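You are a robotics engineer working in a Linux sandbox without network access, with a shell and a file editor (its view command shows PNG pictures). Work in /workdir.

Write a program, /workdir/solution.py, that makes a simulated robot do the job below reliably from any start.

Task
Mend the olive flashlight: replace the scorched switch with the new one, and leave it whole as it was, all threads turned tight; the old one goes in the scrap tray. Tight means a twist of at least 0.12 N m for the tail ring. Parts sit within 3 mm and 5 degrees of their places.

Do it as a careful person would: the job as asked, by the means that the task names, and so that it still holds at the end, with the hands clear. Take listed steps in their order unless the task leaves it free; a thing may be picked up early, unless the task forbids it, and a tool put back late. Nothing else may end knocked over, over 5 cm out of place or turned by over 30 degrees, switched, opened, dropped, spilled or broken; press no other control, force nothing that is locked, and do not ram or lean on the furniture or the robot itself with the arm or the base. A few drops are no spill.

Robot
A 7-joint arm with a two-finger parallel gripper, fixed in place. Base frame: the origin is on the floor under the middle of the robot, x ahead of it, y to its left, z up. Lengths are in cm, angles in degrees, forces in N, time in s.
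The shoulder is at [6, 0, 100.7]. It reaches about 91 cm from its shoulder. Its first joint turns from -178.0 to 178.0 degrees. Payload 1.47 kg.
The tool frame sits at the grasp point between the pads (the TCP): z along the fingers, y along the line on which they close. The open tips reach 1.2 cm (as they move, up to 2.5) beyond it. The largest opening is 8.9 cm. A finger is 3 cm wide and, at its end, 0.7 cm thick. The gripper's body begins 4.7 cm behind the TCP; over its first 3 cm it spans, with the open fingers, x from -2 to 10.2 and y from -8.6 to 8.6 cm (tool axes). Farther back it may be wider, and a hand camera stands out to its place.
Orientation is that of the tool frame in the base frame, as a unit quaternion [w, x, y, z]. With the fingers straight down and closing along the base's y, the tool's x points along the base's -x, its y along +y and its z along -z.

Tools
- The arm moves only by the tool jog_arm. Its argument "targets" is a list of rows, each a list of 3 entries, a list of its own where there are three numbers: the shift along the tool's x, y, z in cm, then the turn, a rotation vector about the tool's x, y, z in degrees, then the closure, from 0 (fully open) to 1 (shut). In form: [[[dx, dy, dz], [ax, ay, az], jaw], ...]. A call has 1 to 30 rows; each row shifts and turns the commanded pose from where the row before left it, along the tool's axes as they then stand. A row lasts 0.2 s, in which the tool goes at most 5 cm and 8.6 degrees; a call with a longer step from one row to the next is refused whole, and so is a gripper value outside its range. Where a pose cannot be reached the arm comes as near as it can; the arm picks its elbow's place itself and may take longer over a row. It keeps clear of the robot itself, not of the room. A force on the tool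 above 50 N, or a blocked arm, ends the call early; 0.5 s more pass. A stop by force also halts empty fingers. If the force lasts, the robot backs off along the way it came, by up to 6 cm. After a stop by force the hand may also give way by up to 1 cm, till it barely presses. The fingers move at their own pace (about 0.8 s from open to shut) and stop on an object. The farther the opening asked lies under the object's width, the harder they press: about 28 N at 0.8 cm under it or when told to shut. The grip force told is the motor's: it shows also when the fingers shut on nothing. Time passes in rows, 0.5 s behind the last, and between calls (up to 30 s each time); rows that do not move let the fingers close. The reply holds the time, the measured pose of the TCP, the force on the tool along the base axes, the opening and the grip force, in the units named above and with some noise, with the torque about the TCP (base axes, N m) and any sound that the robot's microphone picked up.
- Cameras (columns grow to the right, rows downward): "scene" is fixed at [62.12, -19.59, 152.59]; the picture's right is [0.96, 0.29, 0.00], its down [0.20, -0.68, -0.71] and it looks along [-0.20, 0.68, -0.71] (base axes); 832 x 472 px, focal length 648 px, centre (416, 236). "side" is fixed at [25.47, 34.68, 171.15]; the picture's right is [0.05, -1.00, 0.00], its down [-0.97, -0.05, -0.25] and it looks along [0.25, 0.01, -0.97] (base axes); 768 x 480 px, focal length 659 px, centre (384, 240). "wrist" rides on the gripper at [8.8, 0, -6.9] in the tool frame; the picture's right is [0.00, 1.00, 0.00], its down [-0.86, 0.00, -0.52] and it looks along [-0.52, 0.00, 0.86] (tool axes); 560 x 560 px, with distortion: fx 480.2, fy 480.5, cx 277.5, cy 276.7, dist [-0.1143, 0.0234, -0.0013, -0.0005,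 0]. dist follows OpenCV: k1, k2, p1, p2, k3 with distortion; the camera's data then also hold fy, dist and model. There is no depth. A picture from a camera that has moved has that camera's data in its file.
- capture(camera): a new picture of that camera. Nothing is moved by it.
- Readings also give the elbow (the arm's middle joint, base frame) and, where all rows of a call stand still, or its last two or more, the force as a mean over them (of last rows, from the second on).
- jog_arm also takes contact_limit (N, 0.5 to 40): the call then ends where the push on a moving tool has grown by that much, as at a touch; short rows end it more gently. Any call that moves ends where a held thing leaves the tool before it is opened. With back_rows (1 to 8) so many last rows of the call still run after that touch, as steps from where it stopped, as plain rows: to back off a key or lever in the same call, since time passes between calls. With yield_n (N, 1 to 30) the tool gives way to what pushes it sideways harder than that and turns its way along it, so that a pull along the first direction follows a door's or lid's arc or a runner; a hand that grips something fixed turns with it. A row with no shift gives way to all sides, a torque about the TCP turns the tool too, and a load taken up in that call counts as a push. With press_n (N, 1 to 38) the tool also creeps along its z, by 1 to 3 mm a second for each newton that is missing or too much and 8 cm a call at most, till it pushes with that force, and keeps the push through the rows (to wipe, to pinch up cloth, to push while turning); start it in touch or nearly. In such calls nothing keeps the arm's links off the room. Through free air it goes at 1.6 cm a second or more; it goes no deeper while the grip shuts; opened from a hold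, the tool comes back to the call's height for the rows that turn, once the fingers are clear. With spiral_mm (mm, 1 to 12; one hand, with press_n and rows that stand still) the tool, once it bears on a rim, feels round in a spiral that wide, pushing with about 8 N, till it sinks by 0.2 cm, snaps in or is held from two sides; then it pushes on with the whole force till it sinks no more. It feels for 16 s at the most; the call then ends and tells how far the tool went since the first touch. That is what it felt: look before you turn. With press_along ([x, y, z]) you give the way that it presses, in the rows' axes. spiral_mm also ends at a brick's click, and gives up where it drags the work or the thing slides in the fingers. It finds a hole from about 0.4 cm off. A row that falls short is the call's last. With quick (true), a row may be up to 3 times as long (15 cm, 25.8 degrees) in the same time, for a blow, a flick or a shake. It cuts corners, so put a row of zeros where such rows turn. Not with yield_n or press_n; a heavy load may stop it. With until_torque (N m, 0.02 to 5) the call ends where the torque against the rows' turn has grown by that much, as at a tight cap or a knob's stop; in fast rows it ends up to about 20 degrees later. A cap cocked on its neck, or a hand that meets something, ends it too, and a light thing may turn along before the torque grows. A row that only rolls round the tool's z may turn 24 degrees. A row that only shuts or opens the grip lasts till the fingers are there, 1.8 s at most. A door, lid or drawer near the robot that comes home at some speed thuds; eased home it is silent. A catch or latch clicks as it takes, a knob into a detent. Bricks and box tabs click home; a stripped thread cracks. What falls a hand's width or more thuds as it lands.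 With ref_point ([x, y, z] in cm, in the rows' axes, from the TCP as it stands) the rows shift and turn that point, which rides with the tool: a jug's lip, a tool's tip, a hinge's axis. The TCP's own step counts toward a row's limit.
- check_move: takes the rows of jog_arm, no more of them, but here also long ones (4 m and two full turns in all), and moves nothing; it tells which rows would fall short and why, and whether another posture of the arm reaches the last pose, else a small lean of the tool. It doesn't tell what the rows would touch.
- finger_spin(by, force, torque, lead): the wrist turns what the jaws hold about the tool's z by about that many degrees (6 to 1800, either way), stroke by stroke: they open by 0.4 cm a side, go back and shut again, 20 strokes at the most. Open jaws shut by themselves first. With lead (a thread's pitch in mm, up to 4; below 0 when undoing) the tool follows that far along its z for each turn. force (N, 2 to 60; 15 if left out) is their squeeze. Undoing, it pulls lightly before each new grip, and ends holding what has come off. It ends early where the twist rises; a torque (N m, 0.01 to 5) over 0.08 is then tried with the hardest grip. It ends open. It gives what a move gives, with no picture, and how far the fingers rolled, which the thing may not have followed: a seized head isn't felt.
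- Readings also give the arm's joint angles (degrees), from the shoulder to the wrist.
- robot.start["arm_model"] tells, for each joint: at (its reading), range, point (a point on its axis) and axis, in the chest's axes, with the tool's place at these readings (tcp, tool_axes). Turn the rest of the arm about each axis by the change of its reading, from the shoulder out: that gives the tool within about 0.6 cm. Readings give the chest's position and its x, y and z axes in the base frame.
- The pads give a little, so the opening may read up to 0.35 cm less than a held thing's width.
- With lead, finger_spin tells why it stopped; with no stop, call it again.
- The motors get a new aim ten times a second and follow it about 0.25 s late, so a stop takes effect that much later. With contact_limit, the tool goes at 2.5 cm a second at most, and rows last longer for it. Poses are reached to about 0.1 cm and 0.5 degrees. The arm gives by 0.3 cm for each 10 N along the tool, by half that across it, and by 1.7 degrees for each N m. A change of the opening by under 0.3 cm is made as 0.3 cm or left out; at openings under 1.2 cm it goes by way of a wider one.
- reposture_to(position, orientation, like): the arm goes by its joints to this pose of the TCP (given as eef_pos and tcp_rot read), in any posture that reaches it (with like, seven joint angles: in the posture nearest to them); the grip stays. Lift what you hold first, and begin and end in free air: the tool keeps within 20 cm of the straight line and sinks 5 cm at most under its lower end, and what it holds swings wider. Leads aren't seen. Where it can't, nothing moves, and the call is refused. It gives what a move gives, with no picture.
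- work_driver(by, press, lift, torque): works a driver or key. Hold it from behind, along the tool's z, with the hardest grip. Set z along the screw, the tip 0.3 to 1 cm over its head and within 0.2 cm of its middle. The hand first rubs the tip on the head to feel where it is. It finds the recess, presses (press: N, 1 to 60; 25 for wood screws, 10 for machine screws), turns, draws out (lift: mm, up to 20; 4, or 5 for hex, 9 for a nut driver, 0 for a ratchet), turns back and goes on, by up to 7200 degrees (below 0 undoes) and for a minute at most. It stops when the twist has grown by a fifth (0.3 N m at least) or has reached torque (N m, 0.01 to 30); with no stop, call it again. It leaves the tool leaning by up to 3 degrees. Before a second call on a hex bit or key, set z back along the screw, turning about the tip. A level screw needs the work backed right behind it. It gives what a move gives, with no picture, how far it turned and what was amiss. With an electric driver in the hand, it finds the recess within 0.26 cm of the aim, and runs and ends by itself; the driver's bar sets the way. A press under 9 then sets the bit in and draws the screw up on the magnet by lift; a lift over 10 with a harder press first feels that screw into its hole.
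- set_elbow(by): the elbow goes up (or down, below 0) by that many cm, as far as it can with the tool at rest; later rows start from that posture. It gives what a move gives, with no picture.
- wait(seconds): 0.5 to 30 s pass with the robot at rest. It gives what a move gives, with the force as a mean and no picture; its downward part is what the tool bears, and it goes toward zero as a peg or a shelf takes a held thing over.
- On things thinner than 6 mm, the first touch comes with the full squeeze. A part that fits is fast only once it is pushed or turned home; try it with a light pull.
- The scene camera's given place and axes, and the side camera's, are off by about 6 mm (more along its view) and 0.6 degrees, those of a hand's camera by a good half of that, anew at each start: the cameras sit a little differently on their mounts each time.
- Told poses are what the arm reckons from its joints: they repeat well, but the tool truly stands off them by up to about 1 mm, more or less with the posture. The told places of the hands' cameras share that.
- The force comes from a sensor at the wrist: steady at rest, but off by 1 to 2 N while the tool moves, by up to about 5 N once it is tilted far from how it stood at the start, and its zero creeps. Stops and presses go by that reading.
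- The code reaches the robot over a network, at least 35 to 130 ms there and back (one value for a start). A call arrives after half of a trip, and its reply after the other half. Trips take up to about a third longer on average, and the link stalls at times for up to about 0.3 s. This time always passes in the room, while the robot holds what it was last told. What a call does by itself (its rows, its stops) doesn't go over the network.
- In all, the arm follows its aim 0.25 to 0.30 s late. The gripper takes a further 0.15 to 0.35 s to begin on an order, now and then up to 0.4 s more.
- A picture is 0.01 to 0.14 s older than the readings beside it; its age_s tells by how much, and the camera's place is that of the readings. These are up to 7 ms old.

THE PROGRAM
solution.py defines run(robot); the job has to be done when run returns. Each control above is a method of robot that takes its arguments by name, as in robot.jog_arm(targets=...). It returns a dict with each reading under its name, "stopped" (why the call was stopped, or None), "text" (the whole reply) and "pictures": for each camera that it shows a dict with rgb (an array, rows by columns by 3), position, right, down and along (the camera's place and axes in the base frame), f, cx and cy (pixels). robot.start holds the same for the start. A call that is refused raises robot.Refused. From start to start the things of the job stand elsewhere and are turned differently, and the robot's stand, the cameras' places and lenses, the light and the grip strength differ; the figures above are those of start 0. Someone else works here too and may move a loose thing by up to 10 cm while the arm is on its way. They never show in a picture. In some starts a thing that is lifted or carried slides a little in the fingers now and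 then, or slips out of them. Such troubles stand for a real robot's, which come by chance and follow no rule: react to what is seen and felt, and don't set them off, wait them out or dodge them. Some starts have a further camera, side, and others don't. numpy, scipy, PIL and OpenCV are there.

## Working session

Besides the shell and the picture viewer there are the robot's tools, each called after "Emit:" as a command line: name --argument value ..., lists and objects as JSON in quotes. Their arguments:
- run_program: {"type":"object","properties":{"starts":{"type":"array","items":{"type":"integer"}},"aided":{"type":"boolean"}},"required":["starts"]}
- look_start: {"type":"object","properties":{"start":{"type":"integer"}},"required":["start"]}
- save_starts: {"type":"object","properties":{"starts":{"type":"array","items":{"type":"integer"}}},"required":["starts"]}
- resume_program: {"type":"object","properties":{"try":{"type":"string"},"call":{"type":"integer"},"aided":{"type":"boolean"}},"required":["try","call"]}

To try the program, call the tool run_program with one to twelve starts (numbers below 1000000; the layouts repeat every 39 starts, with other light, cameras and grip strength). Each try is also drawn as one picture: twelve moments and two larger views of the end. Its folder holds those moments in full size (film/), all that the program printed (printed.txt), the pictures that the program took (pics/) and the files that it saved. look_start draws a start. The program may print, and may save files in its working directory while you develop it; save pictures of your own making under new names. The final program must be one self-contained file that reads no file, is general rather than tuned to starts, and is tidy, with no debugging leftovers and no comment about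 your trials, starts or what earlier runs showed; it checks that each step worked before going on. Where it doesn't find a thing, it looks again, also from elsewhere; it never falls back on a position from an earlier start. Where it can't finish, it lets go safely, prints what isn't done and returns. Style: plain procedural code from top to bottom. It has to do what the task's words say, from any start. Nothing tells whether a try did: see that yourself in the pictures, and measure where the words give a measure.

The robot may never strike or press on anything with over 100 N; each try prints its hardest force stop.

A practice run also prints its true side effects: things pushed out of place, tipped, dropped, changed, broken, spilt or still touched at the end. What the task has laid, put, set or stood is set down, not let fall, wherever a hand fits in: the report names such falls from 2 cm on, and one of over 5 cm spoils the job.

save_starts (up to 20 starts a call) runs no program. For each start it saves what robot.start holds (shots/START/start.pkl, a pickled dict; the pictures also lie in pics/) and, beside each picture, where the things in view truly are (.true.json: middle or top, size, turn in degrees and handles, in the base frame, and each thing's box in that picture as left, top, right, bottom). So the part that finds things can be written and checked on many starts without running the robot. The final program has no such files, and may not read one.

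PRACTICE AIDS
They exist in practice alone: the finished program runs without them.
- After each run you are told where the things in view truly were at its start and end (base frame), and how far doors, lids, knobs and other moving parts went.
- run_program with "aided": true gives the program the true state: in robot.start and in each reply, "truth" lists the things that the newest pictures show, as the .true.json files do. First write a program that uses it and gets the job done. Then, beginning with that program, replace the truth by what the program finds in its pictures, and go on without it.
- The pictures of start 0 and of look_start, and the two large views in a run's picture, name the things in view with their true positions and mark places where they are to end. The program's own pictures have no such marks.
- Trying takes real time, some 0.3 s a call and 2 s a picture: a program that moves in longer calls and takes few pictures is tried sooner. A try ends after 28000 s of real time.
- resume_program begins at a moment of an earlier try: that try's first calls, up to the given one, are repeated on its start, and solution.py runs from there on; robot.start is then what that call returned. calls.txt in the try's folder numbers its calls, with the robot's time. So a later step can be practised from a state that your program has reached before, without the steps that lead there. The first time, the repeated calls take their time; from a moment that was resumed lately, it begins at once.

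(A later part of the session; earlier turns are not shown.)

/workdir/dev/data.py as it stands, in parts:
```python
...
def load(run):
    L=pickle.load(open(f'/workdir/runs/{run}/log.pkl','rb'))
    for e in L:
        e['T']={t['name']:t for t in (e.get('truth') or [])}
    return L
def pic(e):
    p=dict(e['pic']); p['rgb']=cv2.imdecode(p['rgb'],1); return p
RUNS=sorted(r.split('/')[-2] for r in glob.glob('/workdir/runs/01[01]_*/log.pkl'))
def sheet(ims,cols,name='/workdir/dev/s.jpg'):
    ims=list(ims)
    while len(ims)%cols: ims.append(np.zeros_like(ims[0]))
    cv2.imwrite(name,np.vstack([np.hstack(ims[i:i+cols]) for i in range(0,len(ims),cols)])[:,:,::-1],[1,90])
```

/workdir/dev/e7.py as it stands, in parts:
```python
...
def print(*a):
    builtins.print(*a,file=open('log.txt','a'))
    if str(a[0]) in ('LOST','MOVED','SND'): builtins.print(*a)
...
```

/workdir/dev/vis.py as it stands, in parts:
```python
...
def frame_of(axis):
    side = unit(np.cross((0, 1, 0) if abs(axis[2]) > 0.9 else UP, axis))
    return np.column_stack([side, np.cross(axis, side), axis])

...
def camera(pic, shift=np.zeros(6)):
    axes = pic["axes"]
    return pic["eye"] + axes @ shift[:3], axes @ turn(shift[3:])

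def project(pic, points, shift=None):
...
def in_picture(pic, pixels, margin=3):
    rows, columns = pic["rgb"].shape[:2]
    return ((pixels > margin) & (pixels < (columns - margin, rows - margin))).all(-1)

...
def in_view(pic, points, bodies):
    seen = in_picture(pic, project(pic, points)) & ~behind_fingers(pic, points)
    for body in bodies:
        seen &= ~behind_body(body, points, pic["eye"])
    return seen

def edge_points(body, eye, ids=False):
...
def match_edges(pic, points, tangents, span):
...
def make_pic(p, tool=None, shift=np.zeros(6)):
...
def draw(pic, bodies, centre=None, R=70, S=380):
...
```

```bash
cd /workdir; cat dev/e7.py; cat dev/data.py; cat dev/t1.py; cat dev/sheet.py; nproc; free -g
```

```text
import builtins
def print(*a):
    builtins.print(*a,file=open('log.txt','a'))
    if str(a[0]) in ('LOST','MOVED','SND'): builtins.print(*a)
LOG=[]
def shot(robot,tag,c='wrist'):
    r=robot.capture(camera=c); p=dict(r['pictures'][c]); p['rgb']=cv2.imencode('.png',p['rgb'])[1]
    LOG.append(dict(tag=tag,pic=p,truth=r.get('truth'),pose=pose(),opening=S['r']['opening'],joints=S['r']['joint angles']))
    pickle.dump(LOG,open('log.pkl','wb'))
    S['T'].update(truth(r)); return truth(r)
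def show(t,r):
    if r['stopped'] and 'changed by as much' not in r['stopped']: print('STOP',t,r['time_s'],r['eef_pos'],r['stopped'])
    for l in r['text'].split('\n'):
        if 'sound' in l or 'hear' in l: print('SND',r['time_s'],l)
def C(n): return np.array(S['T'][n]['centre'])
def inhand(robot,n,tag):
    T=shot(robot,tag+':'+n); p,R=pose()
    if n in T: print('  ',tag,n,'off',np.round(R.T@(C(n)-p),2),'tilt',T[n]['tilt'],'op',S['r']['opening'],'z',p[2],'t',S['r']['time_s'])
    else: print('  ',tag,n,'NOT SEEN op',S['r']['opening'],'t',S['r']['time_s'])
    return n in T and np.linalg.norm(C(n)-p)<4
PART={'tail ring':(0.35,5.0,2.8,2.44),'switch boot':(0.7,3.0,1.1,2.5),'switch spacer':(0.35,3.6,1.8,2.5),'scorched switch':(1.15,2.6,0.7,2.5),'new switch':(1.15,3.0,0.7,2.5)}
def pick(robot,n,az):
    h,wo,wc,re=PART[n]; R=down(az); note(robot.set_elbow(by=20))
    for i in range(3):
        c=C(n); z=S['T'][n]['foot_top_z'][0]+h+re
        go(robot,[c[0],c[1],max(pose()[0][2],96)],R,jawof(wo))
        go(robot,[c[0],c[1],z+3.5],R); shot(robot,'pre:'+n)
        if np.linalg.norm(C(n)-c)<0.3: break
        print('MOVED',n,c,C(n),S['T'][n]['tilt'],S['r']['time_s'])
        go(robot,[c[0],c[1],96],R)
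    go(robot,[c[0],c[1],z],R,step=1,contact_limit=5); fine(robot,np.array([c[0],c[1],z]),R)
    grip(robot,wc); inhand(robot,n,'grip')
    go(robot,[c[0],c[1],z+3],R,step=1); inhand(robot,n,'lift')
    go(robot,[c[0],c[1],96],R); return inhand(robot,n,'high')
def place(robot,n,xy,foot,az,rel=True):
    h,wo,wc,re=PART[n]; R=down(az); z=foot+h+re
    go(robot,[xy[0],xy[1],96],R); 
    if not inhand(robot,n,'over'): return False
    go(robot,[xy[0],xy[1],z+2.5],R)
    if not inhand(robot,n,'low'): return False
    off=C(n)-pose()[0]
    if np.hypot(*off[:2])>0.15: xy=np.array(xy[:2])-off[:2]
    fine(robot,np.array([xy[0],xy[1],z+1.5]),R); inhand(robot,n,'aim')
    go(robot,[xy[0],xy[1],z-0.6],R,step=0.1,contact_limit=2); inhand(robot,n,'touch')
    if not rel: return True
    grip(robot,wo); go(robot,[xy[0],xy[1],z+3.5],R,step=1.5); shot(robot,'post:'+n); print('  placed',n,S['T'][n]['centre'],S['T'][n]['tilt'])
    go(robot,[xy[0],xy[1],96],R); return True
def lost(robot,n):
    print('LOST',n); p,R=pose(); note(robot.wait(seconds=2)); go(robot,[p[0],p[1],103],R,0.0); shot(robot,'lost'); shot(robot,'lost','scene'); print(S['T'][n])
def run(robot):
    note(robot.start); S['jaw']=0.0; S['T']=truth(robot.start)
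    c=C('tail ring'); a=np.radians(S['T']['tail ring']['yaw']); U=np.array([[np.cos(a),-np.sin(a)],[np.sin(a),np.cos(a)]])
    az0=np.degrees(np.arctan2(c[1],c[0]-6)); B=np.degrees(a)
    go(robot,[c[0],c[1],100],down(az0+130)); shot(robot,'top')
    for d in (120,0,-120):
        go(robot,[c[0],c[1],95],down(az0+d)); shot(robot,'cal')
    for d in (-90,0,90):
        R=down(az0+d,15); go(robot,[c[0],c[1],108],R); shot(robot,'survey')
    az=az0+90; R=down(az)
    go(robot,[c[0],c[1],96],R,jawof(5)); go(robot,[c[0],c[1],90.7],R,step=1); fine(robot,np.array([c[0],c[1],90.7]),R); grip(robot,2.8)
    for i in range(4):
        r=note(robot.finger_spin(by=-1800,force=20,torque=0.6,lead=-1.5)); print('spin',r['time_s'],r['fingers rolled'],r['strokes'],r['stopped'],r['eef_pos'],r['opening'])
        if r['stopped']: break
    S['jaw']=jawof(2.8); p,R1=pose()
    r=go(robot,p+[0,0,1.0],R1,step=0.3); print('Fz',r['contact_force'])
    if r['contact_force'][2]<-1.5: return
    go(robot,p+[0,0,4.0],R1,step=1)
    if not inhand(robot,'tail ring','lift'): return lost(robot,'tail ring')
    nb=U.T@(C('new switch')-c)[:2]
    spots=[q for q in [(-24,-6),(-30,-6),(-36,-6),(-26,0),(-32,0),(-38,0),(-30,6)] if np.linalg.norm(np.array(q)-nb)>6.5]
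    spots=[c[:2]+U@np.array(q) for q in spots]
    azp=B+180+20
    for n,s in zip(['tail ring','switch boot','switch spacer'],spots):
        if n!='tail ring':
            shot(robot,'stack')
            if not pick(robot,n,az): return lost(robot,n)
        if not place(robot,n,s,76.1,azp): return lost(robot,n)
        go(robot,[c[0],c[1],96],R)
    shot(robot,'stack')
    if not pick(robot,'scorched switch',az): return lost(robot,'scorched switch')
    if not place(robot,'scorched switch',S['T']['scrap']['top'],76.5,azp): return lost(robot,'scorched switch')
    go(robot,[c[0],c[1],96],R); shot(robot,'stack'); c=C('olive flashlight')
    d=C('new switch')-c; azn=np.degrees(np.arctan2(d[1],d[0]))+35
    if np.hypot(*d[:2])>14: azn=azp
    azn=(azn-az0+180)%360-180; azn=np.clip(azn,-160,160)+az0
    if abs(azn-az)>170: go(robot,[c[0],c[1],96],down(az0))
    for n,foot,a in [('new switch',87.9,azn),('switch spacer',88.7,azp),('switch boot',89.7,azp),('tail ring',88.4,azp)]:
        if not pick(robot,n,a): return lost(robot,n)
        if abs(a-az)>170: go(robot,pose()[0],down(az0))
        if not place(robot,n,c,foot,az,n!='tail ring'): return lost(robot,n)
    grip(robot,5); p,R1=pose(); go(robot,p+[0,0,4.0],R1,step=1); T=shot(robot,'end')
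import pickle,cv2,numpy as np,glob
def load(run):
    L=pickle.load(open(f'/workdir/runs/{run}/log.pkl','rb'))
    for e in L:
        e['T']={t['name']:t for t in (e.get('truth') or [])}
    return L
def pic(e):
    p=dict(e['pic']); p['rgb']=cv2.imdecode(p['rgb'],1); return p
RUNS=sorted(r.split('/')[-2] for r in glob.glob('/workdir/runs/01[01]_*/log.pkl'))
def sheet(ims,cols,name='/workdir/dev/s.jpg'):
    ims=list(ims)
    while len(ims)%cols: ims.append(np.zeros_like(ims[0]))
    cv2.imwrite(name,np.vstack([np.hstack(ims[i:i+cols]) for i in range(0,len(ims),cols)])[:,:,::-1],[1,90])
import sys; sys.path.insert(0,'/workdir/dev')
from data import *; from vis import *
import time
np.set_printoptions(precision=3,suppress=True,linewidth=150)
CAL={}
for run in RUNS:
    L=load(run); E=[e for e in L if e['tag'] in('cal',)]
    c=np.array(E[0]['T']['tail ring']['centre']); c[2]=87.88
    pics=[make_pic(pic(e),(*e['pose'],e['opening'])) for e in E]
    t=time.time()
    b,s,x=fit(pics,(TAIL,c,UP),(0.5,0.5,0.001,0.001,0.001),spans=(0.7,0.6,0.5,0.4,0.3,0.2,0.12,0.07,0.05),camera_spread=(.4,.4,.5,.006,.006,.006))
    print(run,b[1]-c,round(s,2),x[5:8],np.degrees(x[8:]),round(time.time()-t,2)); CAL[run]=x[5:]
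pickle.dump(CAL,open('dev/cal.pkl','wb'))
run='010_start15'; L=load(run); ims=[]
def P(t,k=0):
    e=[e for e in L if e['tag']==t][k]; return make_pic(pic(e),(*e['pose'],e['opening']),CAL[run]),e['T']
def B(shape,T,n,z=None):
    c=np.array(T[n]['centre']); c[2]=T[n]['foot_top_z'][0] if z is None else z; return (shape,c,UP)
for t,k,sh,n,z,R in [('cal',0,TAIL,'tail ring',87.88,80),('pre:new switch',0,SWITCH,'new switch',None,55),('lift:new switch',0,SWITCH,'new switch',None,65),('low:new switch',0,NECK,'olive flashlight',87.88,65),('pre:switch spacer',1,SPACER,'switch spacer',None,55),('lift:switch spacer',1,SPACER,'switch spacer',None,65),('pre:switch boot',1,BOOT,'switch boot',None,55),('lift:switch boot',1,BOOT,'switch boot',None,65),('pre:tail ring',0,RING,'tail ring',None,80),('low:tail ring',1,RING,'tail ring',None,105)]:
    p,T=P(t,k); b0=B(sh,T,n,z); b,s,x=fit([p],b0,(.3,.3,.03,.01,.01)); print(t,x,round(s,2)); ims.append(draw(p,[b],R=R))
sheet(ims,5)
import sys,glob,cv2,numpy as np,os
# usage: sheet.py run_dir [cols] [size] [idx list]
d=sys.argv[1]; cols=int(sys.argv[2]) if len(sys.argv)>2 else 3; S=int(sys.argv[3]) if len(sys.argv)>3 else 560
fs=sorted(glob.glob(d+'/pics/*_wrist.png'))
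if len(sys.argv)>4:
    want=[int(x) for x in sys.argv[4].split(',')]; fs=[f for f in fs if int(os.path.basename(f)[:3]) in want]
crop=[int(x) for x in sys.argv[5].split(',')] if len(sys.argv)>5 else None
ims=[]
for f in fs:
    im=cv2.imread(f)
    if crop: im=im[crop[1]:crop[1]+crop[2],crop[0]:crop[0]+crop[2]]
    im=cv2.resize(im,(S,S),interpolation=cv2.INTER_AREA if S<im.shape[0] else cv2.INTER_CUBIC); cv2.putText(im,os.path.basename(f)[:3],(4,18),0,0.6,(0,255,255),2); ims.append(im)
while len(ims)%cols: ims.append(np.zeros_like(ims[0]))
cv2.imwrite('dev/s.jpg',np.vstack([np.hstack(ims[i:i+cols]) for i in range(0,len(ims),cols)]),[1,92])
print([os.path.basename(f)[:3] for f in fs])
2
               total        used        free      shared  buff/cache   available
Mem:               3           0           3           0           0           3
Swap:              0           0           0
```

View /workdir/start0/pics/000_scene.png

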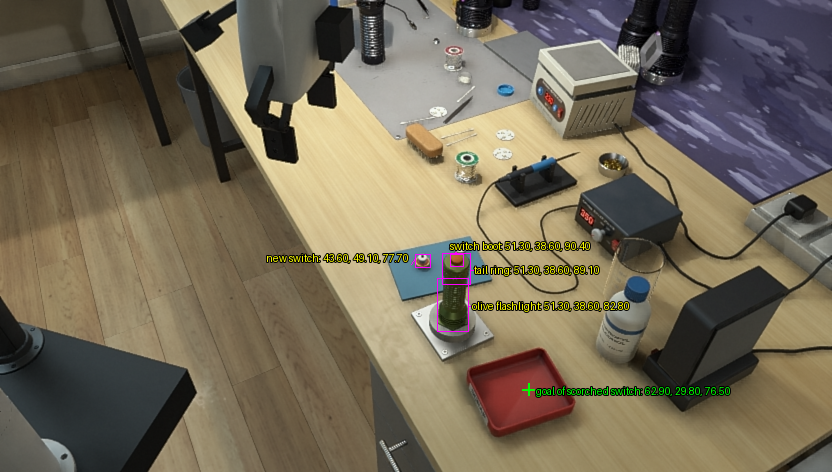

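View /workdir/dev/s.jpg

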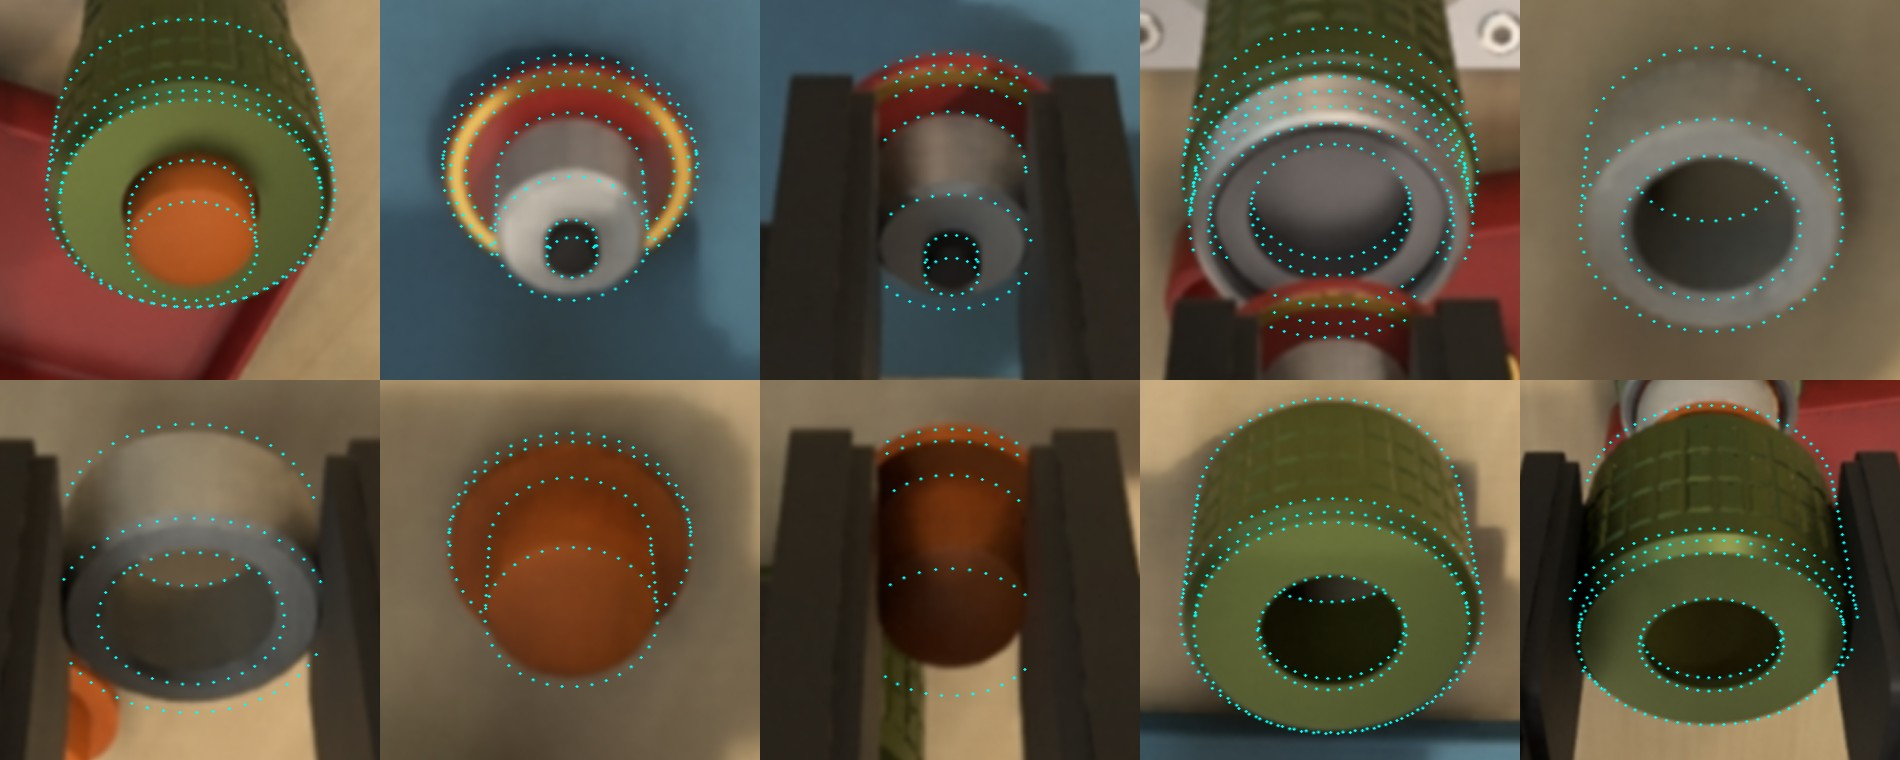

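```bash
cd /workdir; python3 -c "
import pickle,numpy as np
s=pickle.load(open('shots/0/start.pkl','rb'))
print(s.keys()); print(s['arm_model']); print(s['text'][:1500])
print({k:(v if k!='rgb' else v.shape) for k,v in s['pictures']['wrist'].items()})
"; cat shots/0/pics/*scene.true.json | head -c 3500
```

```text
dict_keys(['stopped', 'text', 'time_s', 'eef_pos', 'tcp_rot', 'contact_force', 'moment', 'opening', 'finger_force', 'joint angles', 'elbow', 'chest position', 'chest axes', 'pictures', 'arm_model'])
{'at': [41.56, -8.9, 0.9, 93.81, 0.15, 95.1, -137.59], 'range': [[-175.0, 175.0], [-116.0, 118.0], [-175.0, 175.0], [-3.0, 181.0], [-175.0, 175.0], [-95.0, 178.0], [-175.0, 175.0]], 'point': [[6.0, 0.0, 0.0], [6.0, 0.0, 0.0], [2.61, -3.01, 28.95], [6.44, 0.5, 29.76], [31.08, 23.08, 40.52], [31.08, 23.08, 40.52], [36.69, 28.21, 30.81]], 'axis': [[0.0, 0.0, 1.0], [-0.6634, 0.7482, 0.0], [-0.1157, -0.1026, 0.988], [-0.6749, 0.7379, -0.0024], [0.7348, 0.6724, 0.0887], [-0.6751, 0.7377, 0.0002], [-0.0003, 0.0, -1.0]], 'slides': [False, False, False, False, False, False, False], 'tcp': [36.68, 28.21, 15.84], 'tool_axes': [[-1.0, -0.0009, 0.0003], [-0.0009, 1.0, 0.0], [-0.0003, 0.0, -1.0]]}
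time_s: 0.0
eef_pos: [36.66, 28.21, 116.54]
tcp_rot: [0.0, -0.001, 1.0, 0.0]
contact_force: [0.0, 0.0, 0.0]
moment: [0.0, 0.0, 0.0]
opening: 8.88
finger_force: 0.0
joint angles: [41.6, -8.9, 0.9, 93.8, 0.2, 95.1, -137.6]
elbow: [6.4, 0.5, 130.49]
chest position: [0.0, 0.0, 100.7]
chest axes: [[1.0, 0.0004, 0.0], [-0.0004, 1.0, 0.0], [0.0, 0.0, 1.0]]
{'position': array([ 27.92,  28.14, 123.39]), 'right': array([-1.8e-03,  1.0e+00, -3.0e-04]), 'down': array([0.8559, 0.0017, 0.5172]), 'along': array([ 5.172e-01,  7.000e-04, -8.559e-01]), 'f': 480.2, 'cx': 277.5, 'cy': 276.7, 'fy': 480.5, 'dist': array([-0.1143,  0.0234, -0.0013, -0.0005,  0.    ]), 'model': 'radial', 'age_s': 0.03, 'rgb': (560, 560, 3)}
{"time_s": 0.0, "things": [{"name": "new switch", "centre": [43.6, 49.1, 77.7], "size": [2.4, 2.4, 2.1], "yaw": -76.0, "tilt": 0, "foot_top_z": [76.7, 78.7], "box": [415, 254, 430, 267]}, {"name": "switch boot", "centre": [51.3, 38.6, 90.4], "size": [2.3, 2.2, 1.5], "yaw": -45.0, "tilt": 0, "foot_top_z": [89.7, 91.2], "box": [450, 254, 463, 266]}, {"name": "tail ring", "centre": [51.3, 38.6, 89.1], "size": [3.6, 3.6, 2.5], "yaw": -45.0, "tilt": 0, "foot_top_z": [87.9, 90.4], "box": [442, 253, 470, 284]}, {"name": "scrap", "top": [62.9, 29.8, 76.5], "size": [9.4, 11.4], "yaw": -54.0}, {"name": "olive flashlight", "centre": [51.3, 38.6, 82.8], "size": [4.4, 5.1, 11.9], "yaw": -45.0, "tilt": 0, "foot_top_z": [76.9, 88.8], "box": [437, 278, 468, 331]}]}
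```

```bash
cd /workdir; cat > dev/ba.py <<'E'
import sys; sys.path.insert(0,'/workdir/dev')
from data import *; from vis import *
np.set_printoptions(precision=3,suppress=True,linewidth=150)
CAL=pickle.load(open('dev/cal.pkl','rb'))
P0=dict(ro=1.78,rt=1.62,rh=.86,h0=0.08,h1=2.3,h2=2.5,bs=.7,bf=1.12,b0=.2,b1=.36,bd=.75,b2=1.42,so=1.12,si=.74,s0=0.03,s1=1.17,
        wp=1.18,w0=.6,w1=.76,go=1.12,gi=.98,wb=.67,w2=1.72,wk=.22,w3=2.04,no=1.46,ni=1.28,n3=.9,nh=.85,n2=.6,nb=1.7,n0=0.0,t2=3.22,t0=0.0)
SIG={k:0.1 for k in P0}; SIG['h2']=0.01; SIG['n3']=0.02; SIG['w3']=0.04; SIG['s1']=0.03
def shapes(p):
    g=type('o',(),p)
    return dict(RING=[(g.ro,1.52,g.h0,g.h1,0),(g.rt,g.rh,g.h1,g.h2,0)],
     BOOT=[(g.bs,0,0,g.b0,0),(g.bf,0,g.b0,g.b1,0),(g.bd,0,g.b1,g.b2,0)],
     SPACER=[(g.so,g.si,g.s0,g.s1,0)],
     SWITCH=[(.55,0,0,g.w0,0),(g.wp,0,g.w0,g.w1,0),(g.go,g.gi,g.w1,g.w1,0),(g.wb,0,g.w1,g.w2,0),(g.wk,0,g.w2,g.w3,0)],
     NECK=[(g.no,g.ni,g.n0,g.n3,0),(g.ni,g.nh,g.n2-.2,g.n2,0)],
     TAIL=[(g.ro,0,g.t0,g.h1,0),(g.rt,0,g.h1,g.h2,0),(g.bd,0,g.h2,g.t2,0)])
obs=[]
NM={'tail ring':'RING','switch boot':'BOOT','switch spacer':'SPACER','new switch':'SWITCH'}
for ri,run in enumerate(RUNS):
    for e in load(run):
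        t=e['tag']; T=e['T']; k=t.split(':')
        def add(sh,n,z=None,sz=0.035):
            if n in T and T[n]['tilt']<2:
                c=np.array(T[n]['centre']); c[2]=(c[2]-{'RING':1.25,'BOOT':.75,'SPACER':.6,'SWITCH':1.03}[sh]+T[n]['foot_top_z'][0])/2 if z is None else z
                p=make_pic(pic(e),(*e['pose'],e['opening']))
                u=project(p,c[None]+UP,CAL[run])[0]
                if not in_picture(p,u,60): return
                # crop to save memory
                x0,y0=np.maximum(u.astype(int)-150,0); p['rgb']=p['rgb'][y0:y0+300,x0:x0+300].astype('u1'); p['mixed']=p['mixed'][y0:y0+300,x0:x0+300].copy(); p['centre']=p['centre']-(x0,y0)
                obs.append(dict(run=ri,pic=p,sh=sh,c0=c,c=c.copy(),sz=sz,tag=t))
        if t in('cal','top'): add('TAIL','tail ring',87.88,0.003)
        elif k[0] in('pre','post','lift','low') and k[1] in NM:
            if k[0] in('pre','post') and T.get(k[1],{}).get('centre',[0,0,99])[2]>85: continue
            add(NM[k[1]],k[1])
        if t=='low:new switch' : add('NECK','olive flashlight',87.88,0.003)
        if t=='stack' and 'scorched switch' in T and T['scorched switch']['centre'][2]<80 or t=='stack' and 'scorched switch' not in T: add('NECK','olive flashlight',87.88,0.003)
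print(len(obs))
keys=list(P0); p=dict(P0); cam=np.array([CAL[r] for r in RUNS]); nk=len(keys); N=nk+6*len(RUNS)+3*len(obs)
def pts(shape,rows,foot):
    out=[]
    sh=np.array([s[:4] for s in shape]); k,j,m=rows[:,4:].T.astype(int)
    r=sh[k,j]; s=np.where(m==2,rows[:,2],sh[k,2+np.minimum(m,1)])
    fr=frame_of(UP)
    return foot+np.column_stack([r*np.cos(rows[:,1]),r*np.sin(rows[:,1]),s])@fr.T
for it,span in enumerate([.15,.12,.1,.08,.06,.05,.05,.05]):
    H=np.zeros((N,N)); g=np.zeros(N); S0=shapes(p); SD={k:shapes({**p,k:p[k]+1e-4}) for k in keys}; stat={}
    for oi,o in enumerate(obs):
        pc=dict(o['pic']); pc['eye'],pc['axes']=camera(o['pic'],cam[o['run']]); b=(S0[o['sh']],o['c'],UP)
        P,Tn,rows=edge_points(b,pc['eye'],True); v=in_view(pc,P,[b]); P,Tn,rows=P[v],Tn[v],rows[v]
        if len(P)<10: continue
        reach=max(1.5,span*480/np.linalg.norm(o['c']-pc['eye'])); f,n,st,off=match_edges(pc,P,Tn,reach)
        res=lambda P,c:((project(o['pic'],P,c)-f)*n).sum(1)
        r0=res(P,cam[o['run']]); idx=[];J=[]
        for i,k in enumerate(keys):
            if SD[k][o['sh']]!=S0[o['sh']]: idx.append(i); J.append((res(pts(SD[k][o['sh']],rows,o['c']),cam[o['run']])-r0)/1e-4)
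        for i in range(6): idx.append(nk+6*o['run']+i); J.append((res(P,cam[o['run']]+1e-4*np.eye(6)[i])-r0)/1e-4)
        for i in range(3): idx.append(nk+6*len(RUNS)+3*oi+i); J.append((res(P+1e-4*np.eye(3)[i],cam[o['run']])-r0)/1e-4)
        J=np.array(J).T; w=0.1*st/(1+(r0/(0.4*reach))**2); H[np.ix_(idx,idx)]+=(J.T*w)@J; g[idx]+=(J.T*w)@r0
        for row,s_,r_ in zip(rows,st,r0): stat.setdefault((o['sh'],*row[4:].astype(int).tolist()),[]).append((s_*np.exp(-.5*r_**2),r_))
    x=np.r_[[p[k]-P0[k] for k in keys],cam.ravel(),np.ravel([o['c']-o['c0'] for o in obs])]
    sg=np.r_[[SIG[k] for k in keys],np.tile([.35,.35,.5,.006,.006,.006],len(RUNS)),np.ravel([(.06,.06,o['sz']) for o in obs])]
    d=-np.linalg.solve(H+np.diag(sg**-2),g+x/sg**2)
    for i,k in enumerate(keys): p[k]+=d[i]
    cam+=d[nk:nk+6*len(RUNS)].reshape(-1,6)
    for oi,o in enumerate(obs): o['c']=o['c']+d[nk+6*len(RUNS)+3*oi:][:3]
print({k:round(float(v),3) for k,v in p.items()})
for k in sorted(stat): a=np.array(stat[k]); print(k,len(a),a.mean(0).round(2))
for sh in S0:
    a=np.array([o['c']-o['c0'] for o in obs if o['sh']==sh]); print(sh,len(a),a.mean(0),a.std(0))
print(np.c_[cam[:,:3],np.degrees(cam[:,3:])])
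pickle.dump(dict(zip(RUNS,cam)),open('dev/cal2.pkl','wb'))
ims=[]
for sh in S0:
    O=[o for o in obs if o['sh']==sh]
    for o in (O[len(O)//3],O[-2]):
        pc=dict(o['pic']); pc['eye'],pc['axes']=camera(o['pic'],cam[o['run']]); ims.append(draw(pc,[(S0[sh],o['c'],UP)],R=(S0[sh][0][0] if sh in('RING','TAIL','NECK') else 1.2)*1.5*480/np.linalg.norm(o['c']-pc['eye']),S=330))
sheet(ims,6)
E
time python3 dev/ba.py
```

```text
324
{'ro': 1.794, 'rt': 1.642, 'rh': 0.856, 'h0': 0.07, 'h1': 2.352, 'h2': 2.506, 'bs': 0.7, 'bf': 1.161, 'b0': 0.284, 'b1': 0.416, 'bd': 0.768, 'b2': 1.32, 'so': 1.15, 'si': 0.742, 's0': 0.09, 's1': 1.127, 'wp': 1.159, 'w0': 0.573, 'w1': 0.807, 'go': 1.16, 'gi': 1.009, 'wb': 0.686, 'w2': 1.705, 'wk': 0.21, 'w3': 2.075, 'no': 1.456, 'ni': 1.296, 'n3': 0.89, 'nh': 0.884, 'n2': 0.646, 'nb': 1.7, 'n0': -0.072, 't2': 3.072, 't0': -0.083}
('BOOT', 1, 0, 0) 989 [ 0.73 -0.04]
('BOOT', 1, 0, 1) 1239 [0.62 0.3 ]
('BOOT', 2, 0, 0) 895 [ 0.38 -0.15]
('BOOT', 2, 0, 1) 1698 [ 0.5  -0.24]
('BOOT', 2, 0, 2) 264 [ 0.54 -0.53]
('NECK', 0, 0, 0) 710 [ 0.54 -0.01]
('NECK', 0, 0, 1) 1265 [ 0.5  -0.04]
('NECK', 0, 0, 2) 288 [ 0.52 -0.13]
('NECK', 0, 1, 0) 18 [0.25 1.1 ]
('NECK', 0, 1, 1) 1166 [0.54 0.12]
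('NECK', 1, 0, 0) 52 [0.66 0.08]
('NECK', 1, 0, 1) 630 [ 0.52 -0.  ]
('NECK', 1, 0, 2) 18 [ 0.66 -0.42]
('NECK', 1, 1, 0) 518 [0.39 0.38]
('NECK', 1, 1, 1) 932 [ 0.46 -0.08]
('RING', 0, 0, 0) 2161 [ 0.75 -0.03]
('RING', 0, 0, 1) 3666 [ 0.71 -0.09]
('RING', 0, 0, 2) 1092 [0.6  0.07]
('RING', 0, 1, 0) 256 [0.78 0.13]
('RING', 1, 0, 0) 2161 [ 0.26 -0.4 ]
('RING', 1, 0, 1) 4410 [0.73 0.06]
('RING', 1, 0, 2) 132 [ 0.82 -0.04]
('RING', 1, 1, 0) 1360 [0.56 0.1 ]
('RING', 1, 1, 1) 2508 [ 0.8  -0.02]
('SPACER', 0, 0, 0) 1528 [ 0.61 -0.02]
('SPACER', 0, 0, 1) 2952 [ 0.71 -0.01]
('SPACER', 0, 0, 2) 327 [ 0.58 -0.19]
('SPACER', 0, 1, 0) 802 [0.62 0.08]
('SPACER', 0, 1, 1) 2414 [0.75 0.02]
('SWITCH', 1, 0, 0) 498 [ 0.79 -0.2 ]
('SWITCH', 1, 0, 1) 694 [0.81 0.17]
('SWITCH', 1, 0, 2) 26 [0.89 0.12]
('SWITCH', 2, 0, 0) 694 [0.81 0.17]
('SWITCH', 2, 1, 0) 610 [0.9  0.01]
('SWITCH', 3, 0, 0) 456 [ 0.79 -0.34]
('SWITCH', 3, 0, 1) 855 [0.71 0.24]
('SWITCH', 3, 0, 2) 168 [ 0.75 -0.02]
('SWITCH', 4, 0, 0) 304 [ 0.46 -0.52]
('SWITCH', 4, 0, 1) 480 [0.66 0.11]
('SWITCH', 4, 0, 2) 128 [ 0.6  -0.05]
('TAIL', 0, 0, 0) 2098 [ 0.42 -0.07]
('TAIL', 0, 0, 1) 4392 [ 0.79 -0.06]
('TAIL', 0, 0, 2) 1952 [0.78 0.  ]
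('TAIL', 1, 0, 0) 2053 [ 0.37 -0.95]
('TAIL', 1, 0, 1) 4087 [0.71 0.29]
('TAIL', 1, 0, 2) 122 [ 0.8  -0.03]
('TAIL', 2, 0, 0) 1144 [0.43 0.67]
('TAIL', 2, 0, 1) 2135 [0.85 0.06]
('TAIL', 2, 0, 2) 366 [ 0.74 -0.13]
RING 66 [ 0.001 -0.003 -0.002] [0.033 0.04  0.011]
BOOT 70 [0.001 0.    0.   ] [0.019 0.022 0.005]
SPACER 71 [-0.001  0.004 -0.001] [0.032 0.028 0.009]
SWITCH 32 [-0.005 -0.01   0.001] [0.033 0.031 0.009]
NECK 24 [-0.004  0.005 -0.   ] [0.02  0.026 0.   ]
TAIL 61 [-0.016 -0.012  0.   ] [0.057 0.07  0.   ]
[[-0.121  0.52   0.44  -0.29  -0.053  0.009]
 [-0.223  0.104  0.315 -0.212  0.195  0.159]
 [-0.17  -0.337  0.067 -0.041  0.133  0.111]
 [-0.184  0.042 -0.29  -0.011  0.054 -0.176]
 [-0.091  0.253 -0.407 -0.044 -0.376 -0.222]
 [-0.073 -0.131  0.144  0.107 -0.092 -0.03 ]
 [-0.221 -0.136 -0.114 -0.077 -0.044  0.03 ]
 [ 0.247  0.054 -0.169 -0.112  0.099  0.03 ]
 [ 0.102 -0.013 -0.398 -0.097 -0.009 -0.023]
 [-0.133 -0.02   0.268 -0.133  0.087  0.086]
 [-0.178  0.427  0.196  0.2   -0.175 -0.129]
 [-0.174  0.12  -0.836 -0.316 -0.031  0.047]
 [ 0.206 -0.345 -0.72  -0.08  -0.08  -0.117]
 [ 0.097 -0.175 -0.09  -0.315  0.151  0.049]
 [-0.265  0.064 -0.563 -0.137 -0.02   0.029]
 [ 0.171 -0.115  0.69   0.106  0.029  0.001]]
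real	0m12.756s
user	0m11.901s
sys	0m1.027s
```

View /workdir/dev/s.jpg

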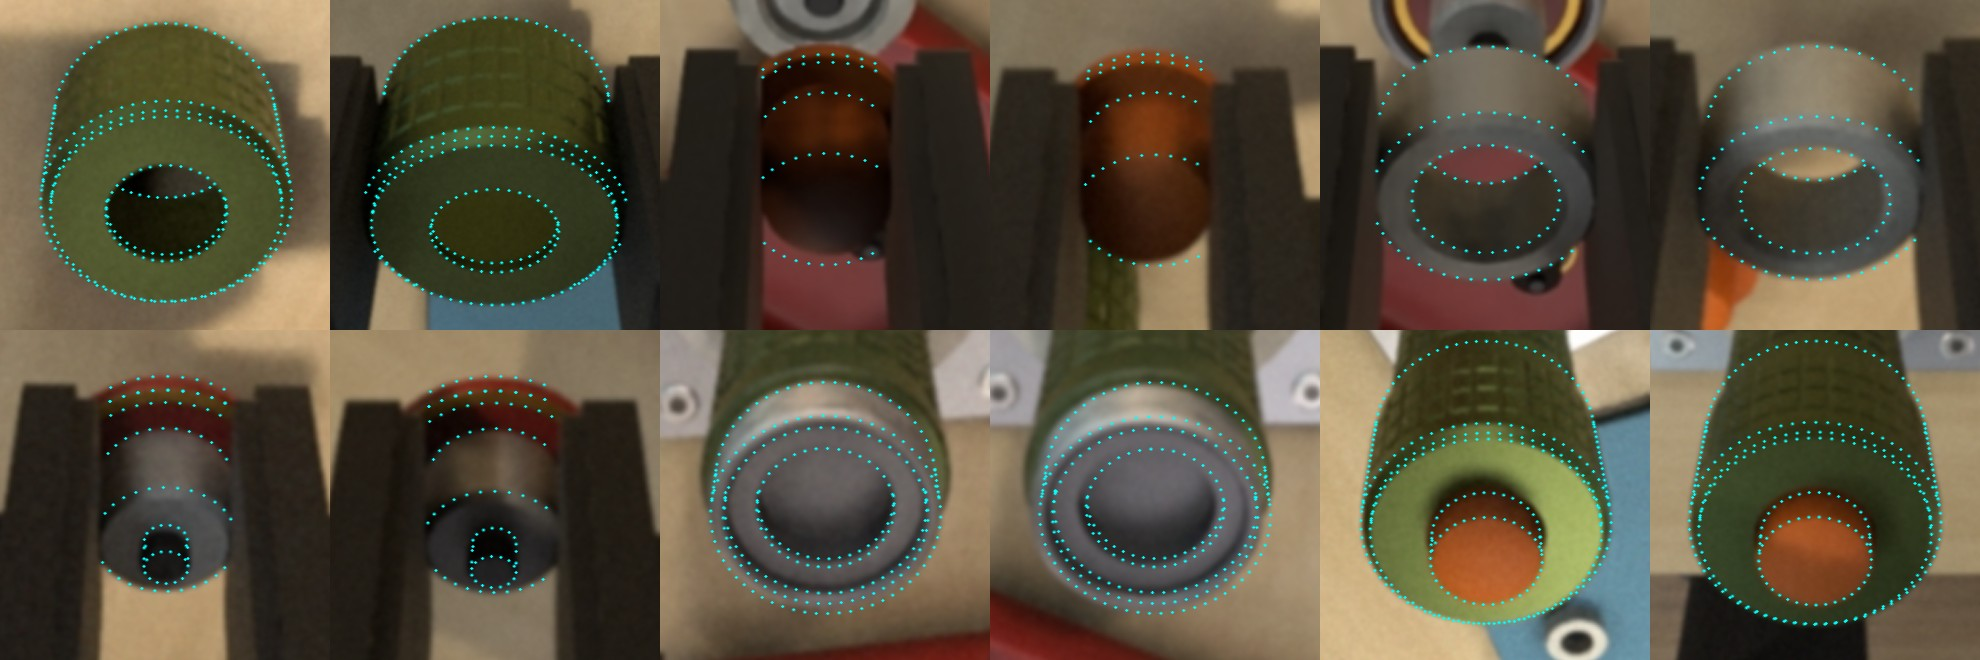

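```bash
cd /workdir; cat > dev/z.py <<'E'
import sys; sys.path.insert(0,'/workdir/dev')
from data import *; from vis import *
CAL=pickle.load(open('dev/cal2.pkl','rb'))
ims=[]
def crop(p,c,rad,S=400,gain=1):
    u=project(p,c[None])[0]; R=rad*480/np.linalg.norm(c-p['eye']); k=S/(2*R)
    M=np.array([[k,0,S/2-k*u[0]],[0,k,S/2-k*u[1]]])
    return cv2.warpAffine((p['raw']*gain).clip(0,255).astype('u1'),M,(S,S),flags=cv2.INTER_CUBIC)
for run in ['010_start6','011_start63']:
    L=load(run)
    def P(t,k=0):
        e=[e for e in L if e['tag']==t][k]; p=make_pic(pic(e),(*e['pose'],e['opening']),CAL[run]); p['raw']=pic(e)['rgb'].astype('f'); return p,e['T']
    c=np.array(L[1]['T']['tail ring']['centre'])
    for t,k,z in [('stack',3,88.5),('pre:scorched switch',0,89),('pre:switch spacer',0,89.3),('pre:switch boot',0,89.7),('post:new switch',0,89)]:
        p,T=P(t,k); ims.append(crop(p,np.array([c[0],c[1],z]),2.1))
sheet(ims,5)
E
python3 dev/z.py
```

```text
(no output)
```

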